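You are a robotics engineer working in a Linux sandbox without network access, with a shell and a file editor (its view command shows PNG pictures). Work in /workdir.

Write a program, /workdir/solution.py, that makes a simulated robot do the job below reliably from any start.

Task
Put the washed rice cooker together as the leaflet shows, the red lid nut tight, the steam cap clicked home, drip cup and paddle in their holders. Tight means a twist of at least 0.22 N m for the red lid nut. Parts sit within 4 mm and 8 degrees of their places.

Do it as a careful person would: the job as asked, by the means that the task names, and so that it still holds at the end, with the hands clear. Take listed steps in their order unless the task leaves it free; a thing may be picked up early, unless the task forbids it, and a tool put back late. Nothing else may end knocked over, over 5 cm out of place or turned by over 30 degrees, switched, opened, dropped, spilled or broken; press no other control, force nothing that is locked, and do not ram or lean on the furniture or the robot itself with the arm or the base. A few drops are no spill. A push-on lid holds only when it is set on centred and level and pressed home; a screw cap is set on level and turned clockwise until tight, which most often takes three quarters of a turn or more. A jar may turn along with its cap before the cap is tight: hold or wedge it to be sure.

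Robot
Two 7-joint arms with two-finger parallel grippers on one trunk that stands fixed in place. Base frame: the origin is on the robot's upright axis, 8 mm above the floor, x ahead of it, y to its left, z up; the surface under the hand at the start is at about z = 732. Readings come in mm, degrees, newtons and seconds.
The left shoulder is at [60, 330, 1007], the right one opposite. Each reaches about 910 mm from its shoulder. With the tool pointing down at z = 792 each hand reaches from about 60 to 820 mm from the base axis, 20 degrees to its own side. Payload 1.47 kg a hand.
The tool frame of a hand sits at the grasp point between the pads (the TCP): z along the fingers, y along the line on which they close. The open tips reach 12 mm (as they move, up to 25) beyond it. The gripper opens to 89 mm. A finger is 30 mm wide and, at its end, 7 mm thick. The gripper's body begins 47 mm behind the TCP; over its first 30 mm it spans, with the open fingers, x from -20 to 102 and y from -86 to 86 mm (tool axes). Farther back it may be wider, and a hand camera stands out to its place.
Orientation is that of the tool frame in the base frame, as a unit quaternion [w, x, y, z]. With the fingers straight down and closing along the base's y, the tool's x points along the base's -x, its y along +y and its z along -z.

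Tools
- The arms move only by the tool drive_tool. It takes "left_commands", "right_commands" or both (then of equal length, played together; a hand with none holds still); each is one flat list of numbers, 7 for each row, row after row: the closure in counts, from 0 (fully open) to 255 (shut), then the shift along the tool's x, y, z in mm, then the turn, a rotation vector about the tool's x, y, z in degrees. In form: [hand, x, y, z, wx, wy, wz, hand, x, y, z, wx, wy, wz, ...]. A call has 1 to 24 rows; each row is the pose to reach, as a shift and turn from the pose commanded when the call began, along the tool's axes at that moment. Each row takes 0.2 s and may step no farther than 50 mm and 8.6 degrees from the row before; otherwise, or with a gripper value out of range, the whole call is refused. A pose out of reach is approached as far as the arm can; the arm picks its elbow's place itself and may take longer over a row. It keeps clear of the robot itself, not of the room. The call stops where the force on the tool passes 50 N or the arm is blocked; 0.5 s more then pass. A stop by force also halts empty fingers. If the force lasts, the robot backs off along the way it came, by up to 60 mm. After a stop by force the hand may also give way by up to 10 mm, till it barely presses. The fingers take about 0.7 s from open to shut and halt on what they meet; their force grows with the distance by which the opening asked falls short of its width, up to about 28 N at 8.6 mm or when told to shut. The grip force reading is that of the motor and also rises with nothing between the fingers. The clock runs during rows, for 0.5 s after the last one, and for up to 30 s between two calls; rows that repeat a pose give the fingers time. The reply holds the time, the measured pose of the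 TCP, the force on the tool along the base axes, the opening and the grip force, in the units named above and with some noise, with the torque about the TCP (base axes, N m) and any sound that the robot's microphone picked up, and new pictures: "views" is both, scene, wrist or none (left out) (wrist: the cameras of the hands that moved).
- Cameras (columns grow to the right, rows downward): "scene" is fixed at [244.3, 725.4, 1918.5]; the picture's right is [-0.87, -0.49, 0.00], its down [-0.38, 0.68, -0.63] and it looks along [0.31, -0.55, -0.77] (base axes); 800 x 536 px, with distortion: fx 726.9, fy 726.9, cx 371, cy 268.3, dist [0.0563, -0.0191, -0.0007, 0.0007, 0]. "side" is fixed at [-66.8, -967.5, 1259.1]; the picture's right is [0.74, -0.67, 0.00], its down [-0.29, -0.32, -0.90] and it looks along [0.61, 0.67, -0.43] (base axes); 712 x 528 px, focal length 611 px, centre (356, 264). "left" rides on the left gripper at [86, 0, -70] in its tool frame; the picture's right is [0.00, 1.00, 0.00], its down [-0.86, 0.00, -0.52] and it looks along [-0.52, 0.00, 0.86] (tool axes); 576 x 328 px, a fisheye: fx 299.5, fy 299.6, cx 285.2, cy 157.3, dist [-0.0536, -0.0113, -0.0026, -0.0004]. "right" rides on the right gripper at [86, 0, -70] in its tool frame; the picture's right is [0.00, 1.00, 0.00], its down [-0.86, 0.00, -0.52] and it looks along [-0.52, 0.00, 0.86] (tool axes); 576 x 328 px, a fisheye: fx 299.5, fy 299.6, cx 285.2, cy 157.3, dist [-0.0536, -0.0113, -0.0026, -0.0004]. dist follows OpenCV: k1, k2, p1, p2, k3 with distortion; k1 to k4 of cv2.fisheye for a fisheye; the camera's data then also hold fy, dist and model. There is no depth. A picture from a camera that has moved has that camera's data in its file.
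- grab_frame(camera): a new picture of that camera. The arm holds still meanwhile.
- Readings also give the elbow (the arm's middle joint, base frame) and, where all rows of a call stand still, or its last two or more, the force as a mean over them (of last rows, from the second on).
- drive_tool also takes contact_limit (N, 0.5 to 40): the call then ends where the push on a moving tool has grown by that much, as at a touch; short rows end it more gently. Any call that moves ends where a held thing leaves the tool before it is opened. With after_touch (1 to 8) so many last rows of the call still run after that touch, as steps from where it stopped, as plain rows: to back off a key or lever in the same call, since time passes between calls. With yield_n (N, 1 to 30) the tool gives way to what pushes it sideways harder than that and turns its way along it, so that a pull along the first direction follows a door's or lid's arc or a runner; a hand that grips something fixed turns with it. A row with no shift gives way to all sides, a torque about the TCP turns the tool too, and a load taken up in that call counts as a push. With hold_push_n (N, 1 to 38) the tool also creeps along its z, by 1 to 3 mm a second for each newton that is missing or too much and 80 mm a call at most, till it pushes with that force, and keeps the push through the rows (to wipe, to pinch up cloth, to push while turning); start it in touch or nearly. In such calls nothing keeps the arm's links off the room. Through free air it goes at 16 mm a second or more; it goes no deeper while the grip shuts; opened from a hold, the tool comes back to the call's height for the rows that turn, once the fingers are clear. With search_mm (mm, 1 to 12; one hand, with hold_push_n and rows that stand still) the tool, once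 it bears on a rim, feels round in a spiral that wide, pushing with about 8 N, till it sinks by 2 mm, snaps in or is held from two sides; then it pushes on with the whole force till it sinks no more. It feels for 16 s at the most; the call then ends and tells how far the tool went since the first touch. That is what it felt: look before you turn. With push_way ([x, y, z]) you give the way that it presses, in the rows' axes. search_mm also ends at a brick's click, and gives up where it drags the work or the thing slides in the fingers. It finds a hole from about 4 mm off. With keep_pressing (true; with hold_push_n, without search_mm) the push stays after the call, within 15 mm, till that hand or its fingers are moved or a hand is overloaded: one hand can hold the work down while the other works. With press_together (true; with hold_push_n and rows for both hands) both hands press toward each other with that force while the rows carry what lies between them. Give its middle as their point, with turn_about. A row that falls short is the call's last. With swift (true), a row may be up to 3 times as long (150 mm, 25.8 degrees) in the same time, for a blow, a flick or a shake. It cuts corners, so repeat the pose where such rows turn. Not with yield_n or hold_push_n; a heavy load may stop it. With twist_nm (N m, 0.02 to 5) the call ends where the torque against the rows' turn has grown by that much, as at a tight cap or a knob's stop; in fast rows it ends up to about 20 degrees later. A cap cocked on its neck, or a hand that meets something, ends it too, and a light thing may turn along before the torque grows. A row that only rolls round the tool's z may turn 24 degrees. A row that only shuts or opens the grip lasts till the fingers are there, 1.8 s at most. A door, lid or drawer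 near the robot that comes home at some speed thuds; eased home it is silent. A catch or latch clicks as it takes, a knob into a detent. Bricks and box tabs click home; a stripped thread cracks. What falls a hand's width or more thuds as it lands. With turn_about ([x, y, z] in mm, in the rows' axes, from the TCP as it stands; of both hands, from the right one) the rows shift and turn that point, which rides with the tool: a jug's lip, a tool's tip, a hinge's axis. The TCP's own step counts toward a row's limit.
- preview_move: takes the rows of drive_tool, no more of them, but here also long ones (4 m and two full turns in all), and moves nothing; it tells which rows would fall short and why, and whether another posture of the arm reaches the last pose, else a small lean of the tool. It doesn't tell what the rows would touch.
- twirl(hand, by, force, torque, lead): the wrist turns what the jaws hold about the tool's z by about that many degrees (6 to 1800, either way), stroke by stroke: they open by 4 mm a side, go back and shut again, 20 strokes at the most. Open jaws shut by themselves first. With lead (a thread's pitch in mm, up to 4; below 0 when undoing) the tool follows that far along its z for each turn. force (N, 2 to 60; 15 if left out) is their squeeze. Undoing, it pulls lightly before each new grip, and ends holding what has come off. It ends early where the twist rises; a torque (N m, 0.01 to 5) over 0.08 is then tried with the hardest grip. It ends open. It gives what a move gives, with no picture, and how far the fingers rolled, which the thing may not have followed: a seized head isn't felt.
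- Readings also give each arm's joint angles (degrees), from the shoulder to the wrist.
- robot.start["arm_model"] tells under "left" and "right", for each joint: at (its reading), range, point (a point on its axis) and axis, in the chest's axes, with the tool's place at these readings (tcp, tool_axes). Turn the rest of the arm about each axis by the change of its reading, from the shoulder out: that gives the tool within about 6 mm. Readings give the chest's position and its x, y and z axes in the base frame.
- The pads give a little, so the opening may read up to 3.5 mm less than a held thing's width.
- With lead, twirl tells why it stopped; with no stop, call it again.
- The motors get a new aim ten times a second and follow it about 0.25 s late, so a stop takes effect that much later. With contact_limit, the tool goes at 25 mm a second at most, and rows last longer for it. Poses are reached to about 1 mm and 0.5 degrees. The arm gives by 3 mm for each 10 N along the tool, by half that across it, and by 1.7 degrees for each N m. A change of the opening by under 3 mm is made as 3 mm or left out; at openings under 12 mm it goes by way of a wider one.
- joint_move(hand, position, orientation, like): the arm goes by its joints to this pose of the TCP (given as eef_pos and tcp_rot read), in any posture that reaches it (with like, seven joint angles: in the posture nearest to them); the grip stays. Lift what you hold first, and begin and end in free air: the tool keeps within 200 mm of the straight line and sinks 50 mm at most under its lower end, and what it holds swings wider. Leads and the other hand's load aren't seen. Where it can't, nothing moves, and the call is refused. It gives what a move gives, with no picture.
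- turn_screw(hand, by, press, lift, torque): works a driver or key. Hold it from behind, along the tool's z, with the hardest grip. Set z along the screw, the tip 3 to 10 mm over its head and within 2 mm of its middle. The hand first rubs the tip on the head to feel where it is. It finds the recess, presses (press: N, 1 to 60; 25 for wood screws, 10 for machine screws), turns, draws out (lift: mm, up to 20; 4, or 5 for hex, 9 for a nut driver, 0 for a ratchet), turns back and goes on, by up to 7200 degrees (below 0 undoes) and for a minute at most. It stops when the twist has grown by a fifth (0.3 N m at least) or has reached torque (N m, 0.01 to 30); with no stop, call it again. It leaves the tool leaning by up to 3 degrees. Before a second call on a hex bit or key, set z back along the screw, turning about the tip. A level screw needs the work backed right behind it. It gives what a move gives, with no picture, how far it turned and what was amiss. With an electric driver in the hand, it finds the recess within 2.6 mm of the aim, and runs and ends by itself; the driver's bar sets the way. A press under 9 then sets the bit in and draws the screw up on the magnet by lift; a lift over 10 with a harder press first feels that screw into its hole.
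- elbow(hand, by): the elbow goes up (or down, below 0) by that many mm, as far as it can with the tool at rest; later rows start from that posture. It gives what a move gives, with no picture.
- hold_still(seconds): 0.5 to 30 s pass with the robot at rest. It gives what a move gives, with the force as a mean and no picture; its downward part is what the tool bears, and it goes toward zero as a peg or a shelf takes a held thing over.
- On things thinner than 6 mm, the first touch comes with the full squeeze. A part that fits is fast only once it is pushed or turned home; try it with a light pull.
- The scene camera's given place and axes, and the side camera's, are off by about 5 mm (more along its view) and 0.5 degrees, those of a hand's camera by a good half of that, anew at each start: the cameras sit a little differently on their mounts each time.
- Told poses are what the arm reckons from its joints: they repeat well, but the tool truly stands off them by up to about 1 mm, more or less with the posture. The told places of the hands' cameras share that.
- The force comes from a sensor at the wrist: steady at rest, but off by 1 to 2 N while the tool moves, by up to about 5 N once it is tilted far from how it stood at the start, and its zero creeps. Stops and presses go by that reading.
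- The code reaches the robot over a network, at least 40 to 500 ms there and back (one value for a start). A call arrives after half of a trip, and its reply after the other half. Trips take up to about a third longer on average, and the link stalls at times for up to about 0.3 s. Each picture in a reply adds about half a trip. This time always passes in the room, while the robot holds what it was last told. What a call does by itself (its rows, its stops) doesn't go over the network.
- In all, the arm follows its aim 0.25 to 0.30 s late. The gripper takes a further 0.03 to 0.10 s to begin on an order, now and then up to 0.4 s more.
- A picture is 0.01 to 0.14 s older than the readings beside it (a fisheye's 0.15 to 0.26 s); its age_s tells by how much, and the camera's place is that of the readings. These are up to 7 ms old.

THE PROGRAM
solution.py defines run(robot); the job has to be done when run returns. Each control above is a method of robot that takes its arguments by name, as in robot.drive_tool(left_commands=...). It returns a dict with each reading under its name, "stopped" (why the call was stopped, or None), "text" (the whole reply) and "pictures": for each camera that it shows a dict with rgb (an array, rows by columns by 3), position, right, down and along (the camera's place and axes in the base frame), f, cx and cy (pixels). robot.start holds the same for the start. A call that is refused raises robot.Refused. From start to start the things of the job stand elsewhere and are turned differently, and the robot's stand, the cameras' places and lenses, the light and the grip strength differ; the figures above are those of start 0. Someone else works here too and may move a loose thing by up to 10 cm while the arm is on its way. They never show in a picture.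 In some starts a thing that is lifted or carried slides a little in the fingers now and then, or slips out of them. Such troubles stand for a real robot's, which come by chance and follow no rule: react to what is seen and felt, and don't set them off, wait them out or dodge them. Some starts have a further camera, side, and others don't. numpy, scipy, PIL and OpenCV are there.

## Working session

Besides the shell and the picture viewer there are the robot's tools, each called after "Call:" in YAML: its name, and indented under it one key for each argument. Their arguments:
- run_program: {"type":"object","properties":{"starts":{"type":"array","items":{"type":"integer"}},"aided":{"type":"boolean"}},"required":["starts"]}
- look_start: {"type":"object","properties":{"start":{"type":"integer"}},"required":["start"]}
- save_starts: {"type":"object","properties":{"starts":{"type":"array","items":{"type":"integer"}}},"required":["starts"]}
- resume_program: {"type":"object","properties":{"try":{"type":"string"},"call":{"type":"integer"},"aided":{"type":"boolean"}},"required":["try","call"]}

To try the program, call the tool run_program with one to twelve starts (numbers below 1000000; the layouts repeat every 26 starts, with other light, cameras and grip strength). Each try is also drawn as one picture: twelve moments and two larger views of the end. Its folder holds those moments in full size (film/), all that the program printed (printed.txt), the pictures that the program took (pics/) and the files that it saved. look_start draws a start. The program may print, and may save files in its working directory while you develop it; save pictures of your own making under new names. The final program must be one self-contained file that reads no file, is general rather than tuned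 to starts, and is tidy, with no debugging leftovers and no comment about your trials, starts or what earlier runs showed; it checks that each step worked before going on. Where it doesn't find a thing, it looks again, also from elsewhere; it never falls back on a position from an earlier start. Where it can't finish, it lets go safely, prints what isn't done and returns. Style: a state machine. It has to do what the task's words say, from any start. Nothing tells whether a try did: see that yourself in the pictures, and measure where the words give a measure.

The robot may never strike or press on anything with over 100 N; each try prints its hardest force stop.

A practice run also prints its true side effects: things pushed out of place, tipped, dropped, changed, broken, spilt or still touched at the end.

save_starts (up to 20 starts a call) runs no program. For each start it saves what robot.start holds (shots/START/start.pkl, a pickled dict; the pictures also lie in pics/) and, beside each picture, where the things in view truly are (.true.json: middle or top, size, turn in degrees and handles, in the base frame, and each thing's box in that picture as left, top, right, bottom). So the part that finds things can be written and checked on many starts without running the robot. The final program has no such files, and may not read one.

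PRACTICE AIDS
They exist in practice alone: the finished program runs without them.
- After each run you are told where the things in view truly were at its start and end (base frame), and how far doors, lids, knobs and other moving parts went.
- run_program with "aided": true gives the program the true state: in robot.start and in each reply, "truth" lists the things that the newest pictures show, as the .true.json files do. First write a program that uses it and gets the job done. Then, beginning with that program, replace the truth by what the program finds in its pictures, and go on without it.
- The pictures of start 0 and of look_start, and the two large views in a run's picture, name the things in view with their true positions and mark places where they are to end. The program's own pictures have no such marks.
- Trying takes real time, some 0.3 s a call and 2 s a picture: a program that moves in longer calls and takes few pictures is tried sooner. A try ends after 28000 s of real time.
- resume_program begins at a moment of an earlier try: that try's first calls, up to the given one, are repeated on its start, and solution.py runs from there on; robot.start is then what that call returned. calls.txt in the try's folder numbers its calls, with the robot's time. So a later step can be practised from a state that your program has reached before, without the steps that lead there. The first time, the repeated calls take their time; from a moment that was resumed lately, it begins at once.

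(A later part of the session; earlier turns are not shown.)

Call:
run_program:
  starts: [162,163,164,165,166,167,168,169,170,171]
  aided: false

```text
start 162: the program ran to its end; ended at 1046 s after 548 calls; force stops 0; side effects: none; picture: runs/063_start162/film.png
truly, at the start (base frame, mm): rice cooker body middle [644.0, -76.0, 816.0], turned -88.0 degrees; inner pot middle [896.0, 99.0, 797.0], turned -71.0 degrees; steaming insert middle [556.0, 166.0, 772.0], turned -90.0 degrees; grey sealing gasket middle [601.0, -342.0, 748.0], turned -94.0 degrees; steel pressure plate middle [833.0, -326.0, 768.0], turned -88.0 degrees; cream lid shell middle [594.0, -563.0, 761.0], turned -73.0 degrees; pressure weight middle [655.0, 305.0, 754.0], turned -81.0 degrees; red float pin middle [599.0, 424.0, 761.0], turned -67.0 degrees; drip cup middle [825.0, -502.0, 765.0], turned -74.0 degrees; rice paddle middle [676.0, 429.0, 829.0], turned -67.0 degrees; red lid nut middle [457.0, 277.0, 753.0], turned -93.0 degrees; black steam cap middle [621.0, 384.0, 764.0], turned -67.0 degrees
truly, at the end (base frame, mm): rice cooker body middle [644.0, -76.0, 816.0], turned -88.0 degrees; inner pot middle [654.0, -78.0, 832.0], turned -90.0 degrees; steaming insert middle [653.0, -78.0, 811.0], turned -104.0 degrees; grey sealing gasket middle [653.0, -78.0, 871.0], turned -81.0 degrees; steel pressure plate middle [663.0, -77.0, 899.0], turned -89.0 degrees; cream lid shell middle [653.0, -77.0, 901.0], turned -89.0 degrees; pressure weight middle [706.0, -76.0, 922.0], turned -72.0 degrees; red float pin middle [665.0, -25.0, 900.0], turned -149.0 degrees; drip cup middle [650.0, 50.0, 815.0], turned 92.0 degrees; rice paddle middle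 [656.0, -211.0, 854.0], turned 2.0 degrees; red lid nut middle [653.0, -77.0, 917.0], turned -153.0 degrees; black steam cap middle [666.0, -129.0, 906.0], turned -74.0 degrees; draining block middle [645.0, 416.0, 762.0], turned -67.0 degrees
The inner pot is in place.
The steaming insert is in place.
The sealing gasket is in place.
The pressure plate is in place.
The lid shell is in place.
The red lid nut is in place.
The steam cap is in place.
The float pin is in place.
The pressure weight is in place.
The rice paddle is in place.
Trouble: the right arm was stopped on its way: stopped in row 14 (right hand): the held thing left the tool; the commanded pose is now the measured one
The drip cup is in place.

start 163: the program ran to its end; ended at 763 s after 464 calls; force stops 0; side effects: none; picture: runs/063_start163/film.png
truly, at the start (base frame, mm): rice cooker body middle [645.0, -172.0, 817.0], turned -94.0 degrees; inner pot middle [867.0, 114.0, 798.0], turned -84.0 degrees; steaming insert middle [650.0, 65.0, 773.0], turned -97.0 degrees; grey sealing gasket middle [569.0, -431.0, 749.0], turned -99.0 degrees; steel pressure plate middle [794.0, -452.0, 769.0], turned -100.0 degrees; cream lid shell middle [540.0, -635.0, 762.0], turned -97.0 degrees; pressure weight middle [687.0, 187.0, 755.0], turned -84.0 degrees; red float pin middle [603.0, 322.0, 762.0], turned -79.0 degrees; drip cup middle [678.0, -625.0, 766.0], turned -74.0 degrees; rice paddle middle [680.0, 312.0, 830.0], turned -79.0 degrees; red lid nut middle [521.0, 90.0, 754.0], turned -131.0 degrees; black steam cap middle [617.0, 279.0, 765.0], turned -79.0 degrees
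truly, at the end (base frame, mm): rice cooker body middle [645.0, -172.0, 817.0], turned -94.0 degrees; inner pot middle [655.0, -173.0, 833.0], turned -95.0 degrees; steaming insert middle [656.0, -172.0, 812.0], turned -116.0 degrees; grey sealing gasket middle [655.0, -174.0, 872.0], turned -74.0 degrees; steel pressure plate middle [664.0, -175.0, 900.0], turned -95.0 degrees; cream lid shell middle [654.0, -175.0, 902.0], turned -95.0 degrees; pressure weight middle [707.0, -179.0, 923.0], turned -119.0 degrees; red float pin middle [671.0, -124.0, 901.0], turned -50.0 degrees; drip cup middle [662.0, -47.0, 816.0], turned 86.0 degrees; rice paddle middle [644.0, -307.0, 855.0], turned -4.0 degrees; red lid nut middle [654.0, -174.0, 918.0], turned -174.0 degrees; black steam cap middle [662.0, -227.0, 907.0], turned -65.0 degrees; draining block middle [647.0, 306.0, 763.0], turned -79.0 degrees
The inner pot is in place.
The steaming insert is in place.
The sealing gasket is in place.
Trouble: the pressure plate is not where it was
The pressure plate is in place.
The lid shell is in place.
The red lid nut is in place.
The steam cap is in place.
The float pin is in place.
The pressure weight is in place.
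The rice paddle is in place.
The drip cup is in place.

start 164: the program ran to its end; ended at 1163 s after 703 calls; force stops 0; side effects: none; picture: runs/063_start164/film.png
truly, at the start (base frame, mm): rice cooker body middle [674.0, -181.0, 813.0], turned -99.0 degrees; inner pot middle [882.0, 106.0, 795.0], turned -86.0 degrees; steaming insert middle [633.0, 65.0, 770.0], turned -108.0 degrees; grey sealing gasket middle [579.0, -421.0, 746.0], turned -104.0 degrees; steel pressure plate middle [787.0, -467.0, 765.0], turned -95.0 degrees; cream lid shell middle [601.0, -660.0, 759.0], turned -81.0 degrees; pressure weight middle [749.0, 206.0, 752.0], turned -98.0 degrees; red float pin middle [567.0, 340.0, 759.0], turned -99.0 degrees; drip cup middle [772.0, -629.0, 763.0], turned -70.0 degrees; rice paddle middle [636.0, 303.0, 826.0], turned -99.0 degrees; red lid nut middle [628.0, 194.0, 751.0], turned -70.0 degrees; black steam cap middle [565.0, 294.0, 762.0], turned -99.0 degrees; draining block middle [603.0, 309.0, 760.0], turned -99.0 degrees
truly, at the end (base frame, mm): rice cooker body middle [674.0, -181.0, 813.0], turned -99.0 degrees; inner pot middle [683.0, -182.0, 830.0], turned -100.0 degrees; steaming insert middle [683.0, -182.0, 809.0], turned -117.0 degrees; grey sealing gasket middle [683.0, -184.0, 869.0], turned -84.0 degrees; steel pressure plate middle [691.0, -185.0, 896.0], turned -99.0 degrees; cream lid shell middle [682.0, -184.0, 899.0], turned -99.0 degrees; pressure weight middle [734.0, -193.0, 920.0], turned 163.0 degrees; red float pin middle [703.0, -136.0, 898.0], turned 141.0 degrees; drip cup middle [702.0, -57.0, 813.0], turned 82.0 degrees; rice paddle middle [662.0, -316.0, 851.0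], turned -9.0 degrees; red lid nut middle [682.0, -184.0, 915.0], turned -121.0 degrees; black steam cap middle [685.0, -238.0, 904.0], turned -88.0 degrees; draining block middle [602.0, 309.0, 760.0], turned -99.0 degrees
The inner pot is in place.
The steaming insert is in place.
The sealing gasket is in place.
The pressure plate is in place.
The lid shell is in place.
The red lid nut is in place.
The steam cap is in place.
Trouble: the left arm was stopped on its way: stopped in row 10 (left hand): the held thing left the tool; the commanded pose is now the measured one
Trouble: the fingers did not close on the float pin
Trouble: the left arm was stopped on its way: stopped in row 13 (left hand): the held thing left the tool; the commanded pose is now the measured one
The float pin is in place.
The pressure weight is in place.
The rice paddle is in place.
Trouble: the right arm was stopped on its way: stopped in row 6 (right hand): the held thing left the tool; the commanded pose is now the measured one
The drip cup is in place.

start 165: the program ran to its end; ended at 968 s after 582 calls; force stops 0; side effects: none; picture: runs/063_start165/film.png
truly, at the start (base frame, mm): rice cooker body middle [655.0, 2.0, 822.0], turned -81.0 degrees; inner pot middle [830.0, 288.0, 804.0], turned -85.0 degrees; steaming insert middle [613.0, 243.0, 779.0], turned -93.0 degrees; grey sealing gasket middle [618.0, -267.0, 755.0], turned -88.0 degrees; steel pressure plate middle [822.0, -257.0, 774.0], turned -85.0 degrees; cream lid shell middle [652.0, -493.0, 768.0], turned -56.0 degrees; pressure weight middle [467.0, 221.0, 761.0], turned -104.0 degrees; red float pin middle [549.0, 529.0, 768.0], turned -87.0 degrees; drip cup middle [870.0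, -419.0, 772.0], turned -99.0 degrees; rice paddle middle [624.0, 508.0, 835.0], turned -87.0 degrees; red lid nut middle [450.0, 307.0, 759.0], turned -95.0 degrees; black steam cap middle [557.0, 484.0, 770.0], turned -87.0 degrees
truly, at the end (base frame, mm): rice cooker body middle [655.0, 2.0, 822.0], turned -81.0 degrees; inner pot middle [663.0, 2.0, 839.0], turned -82.0 degrees; steaming insert middle [664.0, 2.0, 818.0], turned -112.0 degrees; grey sealing gasket middle [663.0, 1.0, 878.0], turned -37.0 degrees; steel pressure plate middle [672.0, 2.0, 905.0], turned -81.0 degrees; cream lid shell middle [663.0, 0.0, 908.0], turned -81.0 degrees; pressure weight middle [715.0, 9.0, 929.0], turned -170.0 degrees; red float pin middle [666.0, 52.0, 907.0], turned -173.0 degrees; drip cup middle [645.0, 127.0, 822.0], turned 99.0 degrees; rice paddle middle [684.0, -131.0, 860.0], turned 9.0 degrees; red lid nut middle [663.0, 0.0, 923.0], turned -142.0 degrees; black steam cap middle [682.0, -50.0, 913.0], turned -90.0 degrees; draining block middle [590.0, 506.0, 769.0], turned -87.0 degrees
The inner pot is in place.
The steaming insert is in place.
The sealing gasket is in place.
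The pressure plate is in place.
The lid shell is in place.
The red lid nut is in place.
The steam cap is in place.
Trouble: the left arm was stopped on its way: stopped in row 11 (left hand): the held thing left the tool; the commanded pose is now the measured one
The float pin is in place.
The pressure weight is in place.
The rice paddle is in place.
The drip cup is in place.

start 166: the program ran to its end; ended at 921 s after 558 calls; force stops 0; side effects: none; picture: runs/063_start166/film.png
truly, at the start (base frame, mm): rice cooker body middle [685.0, -122.0, 823.0], turned -92.0 degrees; inner pot middle [865.0, 193.0, 804.0], turned -104.0 degrees; steaming insert middle [559.0, 131.0, 779.0], turned -98.0 degrees; grey sealing gasket middle [643.0, -377.0, 755.0], turned -89.0 degrees; steel pressure plate middle [864.0, -371.0, 775.0], turned -90.0 degrees; cream lid shell middle [630.0, -623.0, 768.0], turned -119.0 degrees; pressure weight middle [648.0, 250.0, 762.0], turned -63.0 degrees; red float pin middle [562.0, 362.0, 768.0], turned -85.0 degrees; drip cup middle [870.0, -505.0, 772.0], turned -96.0 degrees; rice paddle middle [637.0, 344.0, 836.0], turned -85.0 degrees; red lid nut middle [584.0, 246.0, 760.0], turned -90.0 degrees; black steam cap middle [571.0, 318.0, 771.0], turned -85.0 degrees
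truly, at the end (base frame, mm): rice cooker body middle [685.0, -122.0, 823.0], turned -92.0 degrees; inner pot middle [696.0, -124.0, 839.0], turned -92.0 degrees; steaming insert middle [694.0, -126.0, 818.0], turned -115.0 degrees; grey sealing gasket middle [695.0, -124.0, 878.0], turned -106.0 degrees; steel pressure plate middle [704.0, -126.0, 906.0], turned -93.0 degrees; cream lid shell middle [695.0, -125.0, 908.0], turned -93.0 degrees; pressure weight middle [747.0, -128.0, 930.0], turned -96.0 degrees; red float pin middle [710.0, -73.0, 907.0], turned -48.0 degrees; drip cup middle [701.0, 4.0, 822.0], turned -92.0 degrees; rice paddle middle [688.0, -257.0, 861.0], turned -2.0 degrees; red lid nut middle [694.0, -125.0, 924.0], turned -130.0 degrees; black steam cap middle [704.0, -178.0, 913.0], turned -61.0 degrees; draining block middle [604.0, 341.0, 769.0], turned -85.0 degrees
Trouble: the inner pot slipped out of the fingers
The inner pot is in place.
The steaming insert is in place.
The sealing gasket is in place.
The pressure plate is in place.
The lid shell is in place.
The red lid nut is in place.
The steam cap is in place.
The float pin is in place.
The pressure weight is in place.
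The rice paddle is in place.
The drip cup is in place.

start 167: the program ran to its end; ended at 827 s after 447 calls; force stops 0; side effects: none; picture: runs/063_start167/film.png
truly, at the start (base frame, mm): rice cooker body middle [675.0, -224.0, 816.0], turned -98.0 degrees; inner pot middle [840.0, 33.0, 798.0], turned -100.0 degrees; steaming insert middle [632.0, 19.0, 773.0], turned -101.0 degrees; grey sealing gasket middle [589.0, -477.0, 749.0], turned -106.0 degrees; steel pressure plate middle [798.0, -519.0, 768.0], turned -102.0 degrees; cream lid shell middle [549.0, -689.0, 762.0], turned -107.0 degrees; pressure weight middle [679.0, 127.0, 755.0], turned -97.0 degrees; red float pin middle [575.0, 287.0, 762.0], turned -75.0 degrees; drip cup middle [775.0, -652.0, 766.0], turned -71.0 degrees; rice paddle middle [652.0, 281.0, 829.0], turned -75.0 degrees; red lid nut middle [513.0, 125.0, 754.0], turned -64.0 degrees; black steam cap middle [591.0, 245.0, 765.0], turned -75.0 degrees; draining block middle [620.0, 273.0, 763.0], turned -75.0 degrees
truly, at the end (base frame, mm): rice cooker body middle [675.0, -224.0, 816.0], turned -98.0 degrees; inner pot middle [683.0, -229.0, 833.0], turned -100.0 degrees; steaming insert middle [683.0, -228.0, 812.0], turned -114.0 degrees; grey sealing gasket middle [683.0, -228.0, 872.0], turned -86.0 degrees; steel pressure plate middle [693.0, -229.0, 899.0], turned -99.0 degrees; cream lid shell middle [684.0, -227.0, 902.0], turned -98.0 degrees; pressure weight middle [736.0, -235.0, 923.0], turned -135.0 degrees; red float pin middle [703.0, -176.0, 901.0], turned -113.0 degrees; drip cup middle [701.0, -101.0, 816.0], turned -97.0 degrees; rice paddle middle [665.0, -360.0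, 854.0], turned -8.0 degrees; red lid nut middle [684.0, -227.0, 918.0], turned -109.0 degrees; black steam cap middle [688.0, -280.0, 907.0], turned 172.0 degrees; draining block middle [620.0, 273.0, 763.0], turned -75.0 degrees
The inner pot is in place.
The steaming insert is in place.
The sealing gasket is in place.
The pressure plate is in place.
The lid shell is in place.
The red lid nut is in place.
The steam cap is in place.
The float pin is in place.
The pressure weight is in place.
The rice paddle is in place.
The drip cup is in place.

start 168: the program ran to its end; ended at 721 s after 455 calls; force stops 0; side effects: none; picture: runs/063_start168/film.png
truly, at the start (base frame, mm): rice cooker body middle [669.0, -167.0, 819.0], turned -90.0 degrees; inner pot middle [856.0, 116.0, 801.0], turned -95.0 degrees; steaming insert middle [630.0, 66.0, 776.0], turned -85.0 degrees; grey sealing gasket middle [589.0, -412.0, 752.0], turned -90.0 degrees; steel pressure plate middle [798.0, -426.0, 771.0], turned -89.0 degrees; cream lid shell middle [660.0, -626.0, 765.0], turned -89.0 degrees; pressure weight middle [489.0, 117.0, 758.0], turned -98.0 degrees; red float pin middle [488.0, 338.0, 765.0], turned -80.0 degrees; drip cup middle [795.0, -605.0, 769.0], turned -115.0 degrees; rice paddle middle [564.0, 326.0, 832.0], turned -80.0 degrees; red lid nut middle [630.0, 210.0, 756.0], turned -76.0 degrees; black steam cap middle [501.0, 295.0, 767.0], turned -80.0 degrees; draining block middle [531.0, 321.0, 766.0], turned -80.0 degrees
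truly, at the end (base frame, mm): rice cooker body middle [669.0, -167.0, 819.0], turned -90.0 degrees; inner pot middle [678.0, -169.0, 836.0], turned -90.0 degrees; steaming insert middle [679.0, -169.0, 815.0], turned -86.0 degrees; grey sealing gasket middle [678.0, -169.0, 875.0], turned -106.0 degrees; steel pressure plate middle [687.0, -169.0, 902.0], turned -91.0 degrees; cream lid shell middle [678.0, -169.0, 905.0], turned -91.0 degrees; pressure weight middle [731.0, -170.0, 926.0], turned -126.0 degrees; red float pin middle [691.0, -117.0, 904.0], turned -121.0 degrees; drip cup middle [678.0, -42.0, 819.0], turned -89.0 degrees; rice paddle middle [677.0, -303.0, 857.0], turned 0.0 degrees; red lid nut middle [678.0, -169.0, 920.0], turned -117.0 degrees; black steam cap middle [689.0, -221.0, 910.0], turned 164.0 degrees; draining block middle [531.0, 321.0, 766.0], turned -80.0 degrees
The inner pot is in place.
The steaming insert is in place.
The sealing gasket is in place.
The pressure plate is in place.
The lid shell is in place.
The red lid nut is in place.
The steam cap is in place.
The float pin is in place.
The pressure weight is in place.
The rice paddle is in place.
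The drip cup is in place.

start 169: the program ran to its end; ended at 760 s after 467 calls; force stops 0; side effects: none; picture: runs/063_start169/film.png
truly, at the start (base frame, mm): rice cooker body middle [654.0, -176.0, 814.0], turned -86.0 degrees; inner pot middle [823.0, 131.0, 796.0], turned -87.0 degrees; steaming insert middle [530.0, 61.0, 771.0], turned -84.0 degrees; grey sealing gasket middle [514.0, -461.0, 747.0], turned -76.0 degrees; steel pressure plate middle [850.0, -426.0, 766.0], turned -82.0 degrees; cream lid shell middle [594.0, -683.0, 760.0], turned -93.0 degrees; pressure weight middle [607.0, 198.0, 753.0], turned -71.0 degrees; red float pin middle [555.0, 364.0, 760.0], turned -116.0 degrees; drip cup middle [797.0, -623.0, 764.0], turned -110.0 degrees; rice paddle middle [610.0, 309.0, 827.0], turned -116.0 degrees; red lid nut middle [403.0, 35.0, 751.0], turned -68.0 degrees; black steam cap middle [540.0, 321.0, 762.0], turned -116.0 degrees; draining block middle [580.0, 324.0, 761.0], turned -116.0 degrees
truly, at the end (base frame, mm): rice cooker body middle [654.0, -176.0, 814.0], turned -86.0 degrees; inner pot middle [663.0, -175.0, 831.0], turned -87.0 degrees; steaming insert middle [663.0, -176.0, 810.0], turned -96.0 degrees; grey sealing gasket middle [664.0, -176.0, 870.0], turned -41.0 degrees; steel pressure plate middle [674.0, -175.0, 897.0], turned -86.0 degrees; cream lid shell middle [664.0, -176.0, 900.0], turned -86.0 degrees; pressure weight middle [717.0, -172.0, 921.0], turned -112.0 degrees; red float pin middle [672.0, -123.0, 899.0], turned -87.0 degrees; drip cup middle [653.0, -51.0, 814.0], turned -86.0 degrees; rice paddle middle [673.0, -310.0, 852.0], turned 4.0 degrees; red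 lid nut middle [664.0, -176.0, 915.0], turned -100.0 degrees; black steam cap middle [680.0, -227.0, 905.0], turned 154.0 degrees; draining block middle [580.0, 324.0, 761.0], turned -116.0 degrees
The inner pot is in place.
The steaming insert is in place.
The sealing gasket is in place.
The pressure plate is in place.
The lid shell is in place.
The red lid nut is in place.
The steam cap is in place.
The float pin is in place.
The pressure weight is in place.
The rice paddle is in place.
The drip cup is in place.

start 170: the program ran to its end; ended at 1194 s after 681 calls; force stops 0; side effects: none; picture: runs/063_start170/film.png
truly, at the start (base frame, mm): rice cooker body middle [662.0, -36.0, 820.0], turned -81.0 degrees; inner pot middle [907.0, 183.0, 802.0], turned -58.0 degrees; steaming insert middle [606.0, 211.0, 777.0], turned -82.0 degrees; grey sealing gasket middle [674.0, -295.0, 753.0], turned -84.0 degrees; steel pressure plate middle [898.0, -283.0, 772.0], turned -86.0 degrees; cream lid shell middle [677.0, -503.0, 766.0], turned -79.0 degrees; pressure weight middle [690.0, 324.0, 759.0], turned -98.0 degrees; red float pin middle [589.0, 468.0, 766.0], turned -102.0 degrees; drip cup middle [924.0, -428.0, 770.0], turned -45.0 degrees; rice paddle middle [656.0, 428.0, 833.0], turned -102.0 degrees; red lid nut middle [443.0, 175.0, 757.0], turned -49.0 degrees; black steam cap middle [585.0, 423.0, 768.0], turned -102.0 degrees
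truly, at the end (base frame, mm): rice cooker body middle [662.0, -36.0, 820.0], turned -81.0 degrees; inner pot middle [673.0, -36.0, 837.0], turned -82.0 degrees; steaming insert middle [672.0, -37.0, 816.0], turned -107.0 degrees; grey sealing gasket middle [672.0, -37.0, 876.0], turned -104.0 degrees; steel pressure plate middle [682.0, -36.0, 903.0], turned -82.0 degrees; cream lid shell middle [672.0, -37.0, 906.0], turned -82.0 degrees; pressure weight middle [724.0, -29.0, 927.0], turned -165.0 degrees; red float pin middle [676.0, 16.0, 905.0], turned -157.0 degrees; drip cup middle [653.0, 89.0, 820.0], turned 99.0 degrees; rice paddle middle [691.0, -169.0, 858.0], turned 9.0 degrees; red lid nut middle [673.0, -37.0, 921.0], turned 57.0 degrees; black steam cap middle [691.0, -87.0, 911.0], turned -83.0 degrees; draining block middle [624.0, 435.0, 767.0], turned -102.0 degrees
The inner pot is in place.
Trouble: the steaming insert slipped out of the fingers
Trouble: the fingers did not close on the steaming insert
The steaming insert is in place.
The sealing gasket is in place.
The pressure plate is in place.
The lid shell is in place.
Trouble: the right arm was stopped on its way: stopped in row 8 (right hand): the held thing left the tool; the commanded pose is now the measured one
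Trouble: the left arm was stopped on its way: stopped in row 8 (left hand): the held thing left the tool; the commanded pose is now the measured one
The red lid nut is in place.
The steam cap is in place.
The float pin is in place.
The pressure weight is in place.
The rice paddle is in place.
The drip cup is in place.

start 171: the program ran to its end; ended at 1274 s after 703 calls; force stops 0; side effects: none; picture: runs/063_start171/film.png
truly, at the start (base frame, mm): rice cooker body middle [641.0, 22.0, 808.0], turned -82.0 degrees; inner pot middle [924.0, 248.0, 789.0], turned -76.0 degrees; steaming insert middle [661.0, 261.0, 764.0], turned -83.0 degrees; grey sealing gasket middle [651.0, -249.0, 740.0], turned -68.0 degrees; steel pressure plate middle [887.0, -204.0, 760.0], turned -77.0 degrees; cream lid shell middle [707.0, -472.0, 753.0], turned -84.0 degrees; pressure weight middle [593.0, 389.0, 746.0], turned -93.0 degrees; red float pin middle [554.0, 494.0, 753.0], turned -61.0 degrees; drip cup middle [934.0, -373.0, 757.0], turned -59.0 degrees; rice paddle middle [631.0, 507.0, 821.0], turned -61.0 degrees; red lid nut middle [535.0, 310.0, 745.0], turned -98.0 degrees; black steam cap middle [580.0, 457.0, 756.0], turned -61.0 degrees; draining block middle [601.0, 491.0, 754.0], turned -61.0 degrees
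truly, at the end (base frame, mm): rice cooker body middle [641.0, 22.0, 808.0], turned -82.0 degrees; inner pot middle [651.0, 21.0, 824.0], turned -83.0 degrees; steaming insert middle [651.0, 20.0, 803.0], turned -105.0 degrees; grey sealing gasket middle [651.0, 20.0, 863.0], turned -91.0 degrees; steel pressure plate middle [660.0, 21.0, 891.0], turned -82.0 degrees; cream lid shell middle [650.0, 19.0, 893.0], turned -82.0 degrees; pressure weight middle [703.0, 27.0, 914.0], turned -85.0 degrees; red float pin middle [654.0, 72.0, 892.0], turned -159.0 degrees; drip cup middle [632.0, 147.0, 807.0], turned 98.0 degrees; rice paddle middle [667.0, -112.0, 846.0], turned 8.0 degrees; red lid nut middle [651.0, 19.0, 909.0], turned -84.0 degrees; black steam cap middle [670.0, -30.0, 898.0], turned -83.0 degrees; draining block middle [601.0, 491.0, 754.0], turned -61.0 degrees
The inner pot is in place.
The steaming insert is in place.
The sealing gasket is in place.
The pressure plate is in place.
Trouble: the fingers did not close on the lid shell
The lid shell is in place.
The red lid nut is in place.
The steam cap is in place.
The float pin is in place.
The pressure weight is in place.
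Trouble: the right arm was stopped on its way: stopped in row 8 (right hand): the held thing left the tool; the commanded pose is now the measured one
The rice paddle is in place.
Trouble: the drip cup slipped out of the fingers
The drip cup is in place.
```

```bash
cd /workdir; md5sum solution.py; wc -l solution.py; cd dev; cat off.py; python off.py <<E
162 644 -76 -88 654 -78 653 -78 653 -78 663 -77 653 -77 706 -76 665 -25 650 50 656 -211 653 -77 666 -129
163 645 -172 -94 655 -173 656 -172 655 -174 664 -175 654 -175 707 -179 671 -124 662 -47 644 -307 654 -174 662 -227
164 674 -181 -99 683 -182 683 -182 683 -184 691 -185 682 -184 734 -193 703 -136 702 -57 662 -316 682 -184 685 -238
165 655 2 -81 663 2 664 2 663 1 672 2 663 0 715 9 666 52 645 127 684 -131 663 0 682 -50
166 685 -122 -92 696 -124 694 -126 695 -124 704 -126 695 -125 747 -128 710 -73 701 4 688 -257 694 -125 704 -178
167 675 -224 -98 683 -229 683 -228 683 -228 693 -229 684 -227 736 -235 703 -176 701 -101 665 -360 684 -227 688 -280
168 669 -167 -90 678 -169 679 -169 678 -169 687 -169 678 -169 731 -170 691 -117 678 -42 677 -303 678 -169 689 -221
169 654 -176 -86 663 -175 663 -176 664 -176 674 -175 664 -176 717 -172 672 -123 653 -51 673 -310 664 -176 680 -227
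170 662 -36 -81 673 -36 672 -37 672 -37 682 -36 672 -37 724 -29 676 16 653 89 691 -169 673 -37 691 -87
171 641 22 -82 651 21 651 20 651 20 660 21 650 19 703 27 654 72 632 147 667 -112 651 19 670 -30
E
```

```text
cb24b5b4e8280317b27943c58143f47b  solution.py
1978 solution.py
"""stdin rows: start bx by yaw, then x y of pot insert gasket plate lid weight pin cup paddle nut cap"""
import sys,numpy as np
N='pot insert gasket plate lid weight pin cup paddle nut cap'.split()
S=dict(plate=(9.5,0),weight=(52,0),pin=(12,52),cup=(0,128),paddle=(0,-130),cap=(12,-52)); A=[]
for l in sys.stdin:
    v=list(map(float,l.split())); t=np.radians(v[3]+90); R=np.array([[np.cos(t),-np.sin(t)],[np.sin(t),np.cos(t)]])
    E=[R.T@(np.array(v[4+2*i:6+2*i])-v[1:3])-(8.5,-2.5)-S.get(n,(0,0)) for i,n in enumerate(N)]; A.append(E)
    print(int(v[0]),*['%s %.1f'%(n,np.linalg.norm(e)) for n,e in zip(N,E)])
print('mean',*['%s %s'%(n,e.round(1)) for n,e in zip(N,np.median(A,0))])
162 pot 1.4 insert 0.5 gasket 0.5 plate 1.3 lid 1.3 weight 1.5 pin 2.4 cup 1.9 paddle 3.1 nut 1.3 cap 0.8
163 pot 2.7 insert 4.1 gasket 2.0 plate 1.4 lid 0.7 weight 1.8 pin 2.1 cup 0.5 paddle 2.2 nut 1.3 cap 0.9
164 pot 3.0 insert 3.0 gasket 1.3 plate 1.3 lid 0.8 weight 0.6 pin 1.2 cup 1.4 paddle 2.8 nut 0.8 cap 0.7
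165 pot 1.4 insert 1.2 gasket 0.8 plate 1.2 lid 1.2 weight 0.1 pin 2.6 cup 1.3 paddle 3.5 nut 1.2 cap 2.2
166 pot 2.7 insert 1.3 gasket 1.8 plate 1.4 lid 1.6 weight 2.1 pin 2.8 cup 3.2 paddle 2.4 nut 0.6 cap 0.9
167 pot 1.3 insert 0.3 gasket 0.3 plate 0.5 lid 1.1 weight 1.4 pin 2.0 cup 0.2 paddle 3.6 nut 1.1 cap 0.9
168 pot 0.7 insert 1.6 gasket 0.7 plate 0.5 lid 0.7 weight 1.6 pin 1.6 cup 0.7 paddle 3.5 nut 0.7 cap 0.7
169 pot 2.9 insert 1.9 gasket 2.3 plate 2.9 lid 2.3 weight 3.4 pin 2.4 cup 1.1 paddle 2.7 nut 2.3 cap 2.6
170 pot 2.5 insert 1.2 gasket 1.2 plate 1.9 lid 1.2 weight 1.9 pin 1.5 cup 2.3 paddle 3.5 nut 2.2 cap 0.4
171 pot 1.3 insert 1.4 gasket 1.4 plate 1.3 lid 1.7 weight 2.0 pin 1.9 cup 0.5 paddle 4.1 nut 2.1 cap 1.4
mean pot [0.9 0.8] insert [0.6 0.3] gasket [1.  0.4] plate [0.8 0.3] lid [0.6 0.3] weight [ 1.5 -0.1] pin [1.3 0.3] cup [ 0.3 -0.3] paddle [-0.6 -3.1] nut [0.6 0.6] cap [0.2 0.2]
```

```bash
cd /workdir/dev; cat up.py; for s in 162 164 171; do echo == $s; ls ../runs/063_start$s/pics | tail -14; ls ../runs/063_start$s; done
```

```text
"""python up.py run pic pic ... : the run's own saved pictures"""
import sys,glob,cv2,numpy as np
d='/workdir/runs/'+sys.argv[1].replace('_','_start')+'/pics/'; T=[]
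for n in sys.argv[2:]:
    im=cv2.imread(glob.glob(d+'%03d_*.png'%int(n))[0]); cv2.putText(im,n,(5,15),0,.5,(255,0,255)); T.append(im)
T+=[T[0]*0]*(len(T)%2)
cv2.imwrite('a.png',np.vstack([np.hstack(T[i:i+2]) for i in range(0,len(T),2)]))
== 162
550_right.json
550_right.png
555_right.json
555_right.png
558_right.json
558_right.png
567_right.json
567_right.png
585_right.json
585_right.png
597_right.json
597_right.png
602_right.json
602_right.png
calls.txt
film
film.png
pics
printed.txt
solution.py
== 164
696_left.json
696_left.png
700_left.json
700_left.png
720_right.json
720_right.png
727_right.json
727_right.png
740_right.json
740_right.png
754_right.json
754_right.png
759_right.json
759_right.png
calls.txt
film
film.png
pics
printed.txt
solution.py
== 171
710_left.json
710_left.png
714_left.json
714_left.png
717_left.json
717_left.png
727_left.json
727_left.png
742_left.json
742_left.png
755_left.json
755_left.png
760_left.json
760_left.png
calls.txt
film
film.png
pics
printed.txt
solution.py
```

View /workdir/runs/063_start171/film.png

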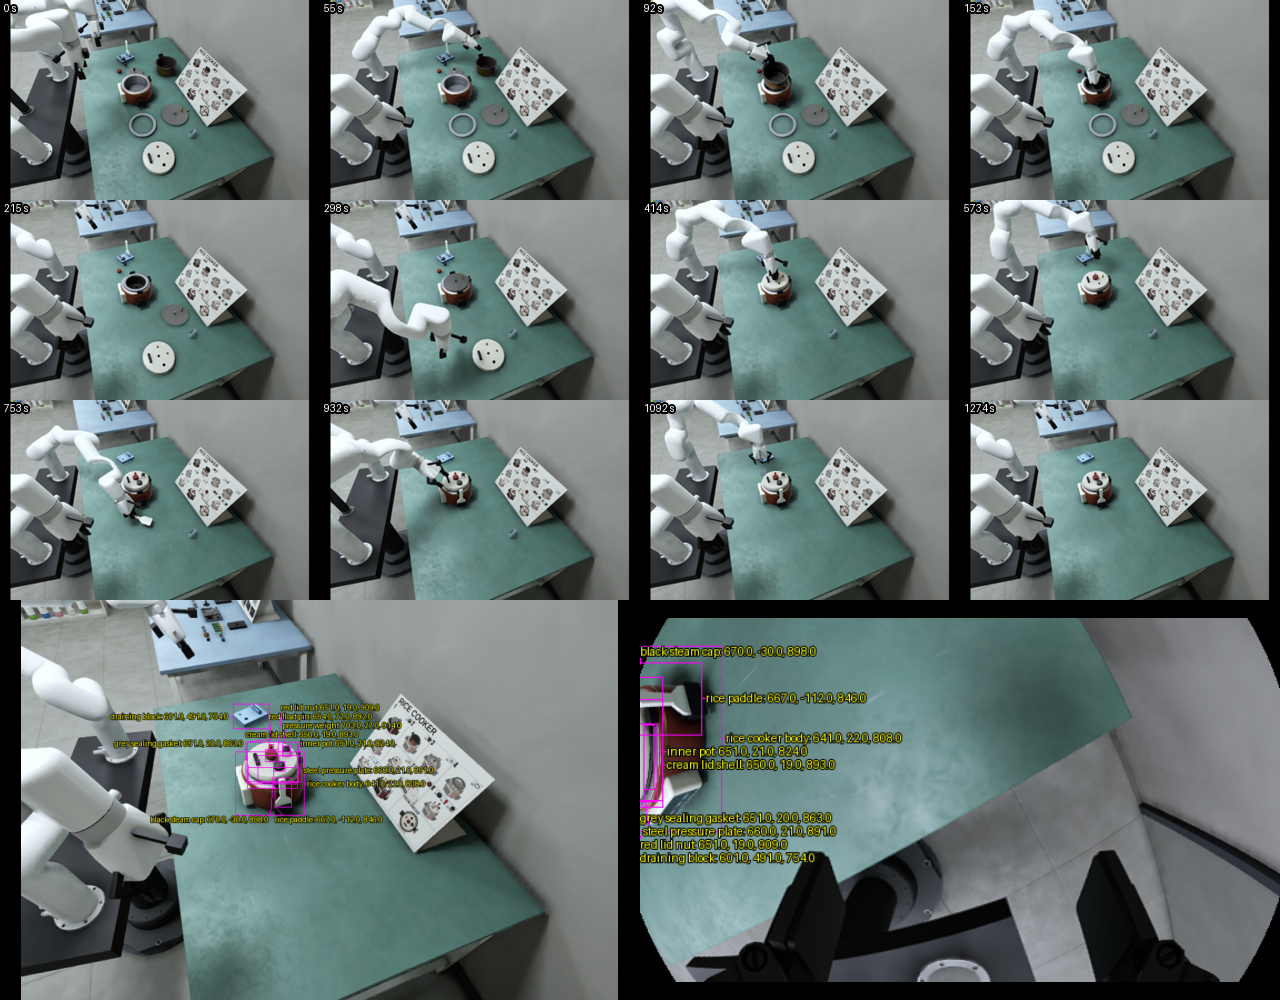

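```bash
cd /workdir; cat runs/063_start171/printed.txt | tail -40; ls; ls src dev | head -120; ls shots | head -50; grep -n -i "paddle" solution.py
```

```text
The inner pot is in place.
The steaming insert is in place.
The sealing gasket is in place.
The pressure plate is in place.
Trouble: the fingers did not close on the lid shell
The lid shell is in place.
The red lid nut is in place.
The steam cap is in place.
The float pin is in place.
The pressure weight is in place.
Trouble: the right arm was stopped on its way: stopped in row 8 (right hand): the held thing left the tool; the commanded pose is now the measured one
The rice paddle is in place.
Trouble: the drip cup slipped out of the fingers
The drip cup is in place.
dev
old
pics
runs
shots
solution.py
src
src_022
src_023
src_030
src_031
src_032
src_033
src_034
src_041
src_045
src_050
src_052
src_057
src_063
start0
dev:
a.png
after.txt
ap.sh
arm0.py
b.png
base.py
before.txt
c.png
c1.py
c2.py
c3.py
cache
cal.py
cal_004_start0.json
cal_006_start0.json
cal_006_start5.json
crops.py
cupc.py
cupd.py
cupe.py
cupf.py
cupv.py
d1.py
d2.py
d3.py
d4.py
e1.py
e2.py
e3.py
e_.py
ed.py
fa.py
ft.py
ft2.py
g1.py
g2.py
h1.py
h10.py
h2.py
h3.py
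h4.py
h5.py
h6.py
h7.py
h8.py
h9.py
hook.py
jm.npy
jm.py
l1.py
lay.py
log.py
m1.py
m2.py
m3.py
m4.py
m5.py
m6.py
m7.py
m8.py
meas.py
mk.sh
mkx.sh
model.py
mont.py
mv.py
o1.txt
o2.txt
off.py
ov.py
p1.py
p2.py
p3.py
p4.py
p5.py
p6.py
p7.py
p8.py
p9.py
part.sh
peek.py
pics.py
q.py
r1.py
rep.py
rib.py
rp.py
s1.py
s10.py
s11.py
s12.py
s13.py
s9.py
scene0.png
scene1.png
scene2.png
sec.sh
side0.png
side1.png
side2.png
slips.py
sv.py
t1.py
t2.py
t_.py
tab.py
tl.py
up.py
v.py
v1.py
v2.py
when.py
when2.py
when3.py
x0.py
x1.py
x2.py
x3.py
x4.py
0
1
10
100
1003
101
102
103
104
105
106
107
108
109
11
110
111
112
113
114
115
116
117
118
119
12
13
14
15
16
17
18
19
2
20
21
22
23
24
25
26
3
4
5
52007
53
6
7
700011
8
296:PADDLE_FLAT = tipped(88.2, 32, 3.8)
389:    'paddle': Part(
390:        'rice paddle',
399:         Hold((93, 0, 1.5), 20, (180,), (25, 35, 45, 55), touch=1.5, rest=PADDLE_FLAT),
400:         *shifting((100, 0, 1.5), 20, PADDLE_FLAT), *shifting((0, 0, 1), 56, PADDLE_FLAT)],
402:        rests=[PADDLE_FLAT]),
1420:OFF_CENTRE, PADDLE_OFF_CENTRE = 2.4, 3.2
1421:PADDLE_PLAY, PADDLE_LEAN, PADDLE_PRESS = 2, .9, .7
1430:RECENTRE = {'gasket': 'insert', 'weight': 'lid', 'paddle': 'paddle', 'cup': 'lid'}
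1580:            return self.poise if self.name == 'paddle' else self.recentre
1644:                return self.poise if self.name == 'paddle' else self.release
1661:        """The paddle does not stand by itself, so it is laid against a wall of its holder, all but upright."""
1662:        seat, mouth = self.world.nearest_seat('paddle'), frame(self.part.entry * UP)
1668:            wall = PADDLE_PLAY * side
1669:        self.goal = varied(seat, [(wall, 0, now[2, 3], 0, side * PADDLE_LEAN, 0)], mouth)[0]
1670:        pressed = varied(self.goal, [(0, 0, 0, 0, -side * PADDLE_PRESS, 0)], frame(apply(inv(self.held), PAD)))[0]
1702:        if name == 'paddle':
1703:            views, allowed = self.looks_at(apply(poses[name], 70 * UP), 3, 280), PADDLE_OFF_CENTRE
1855:        if name == 'paddle':
```

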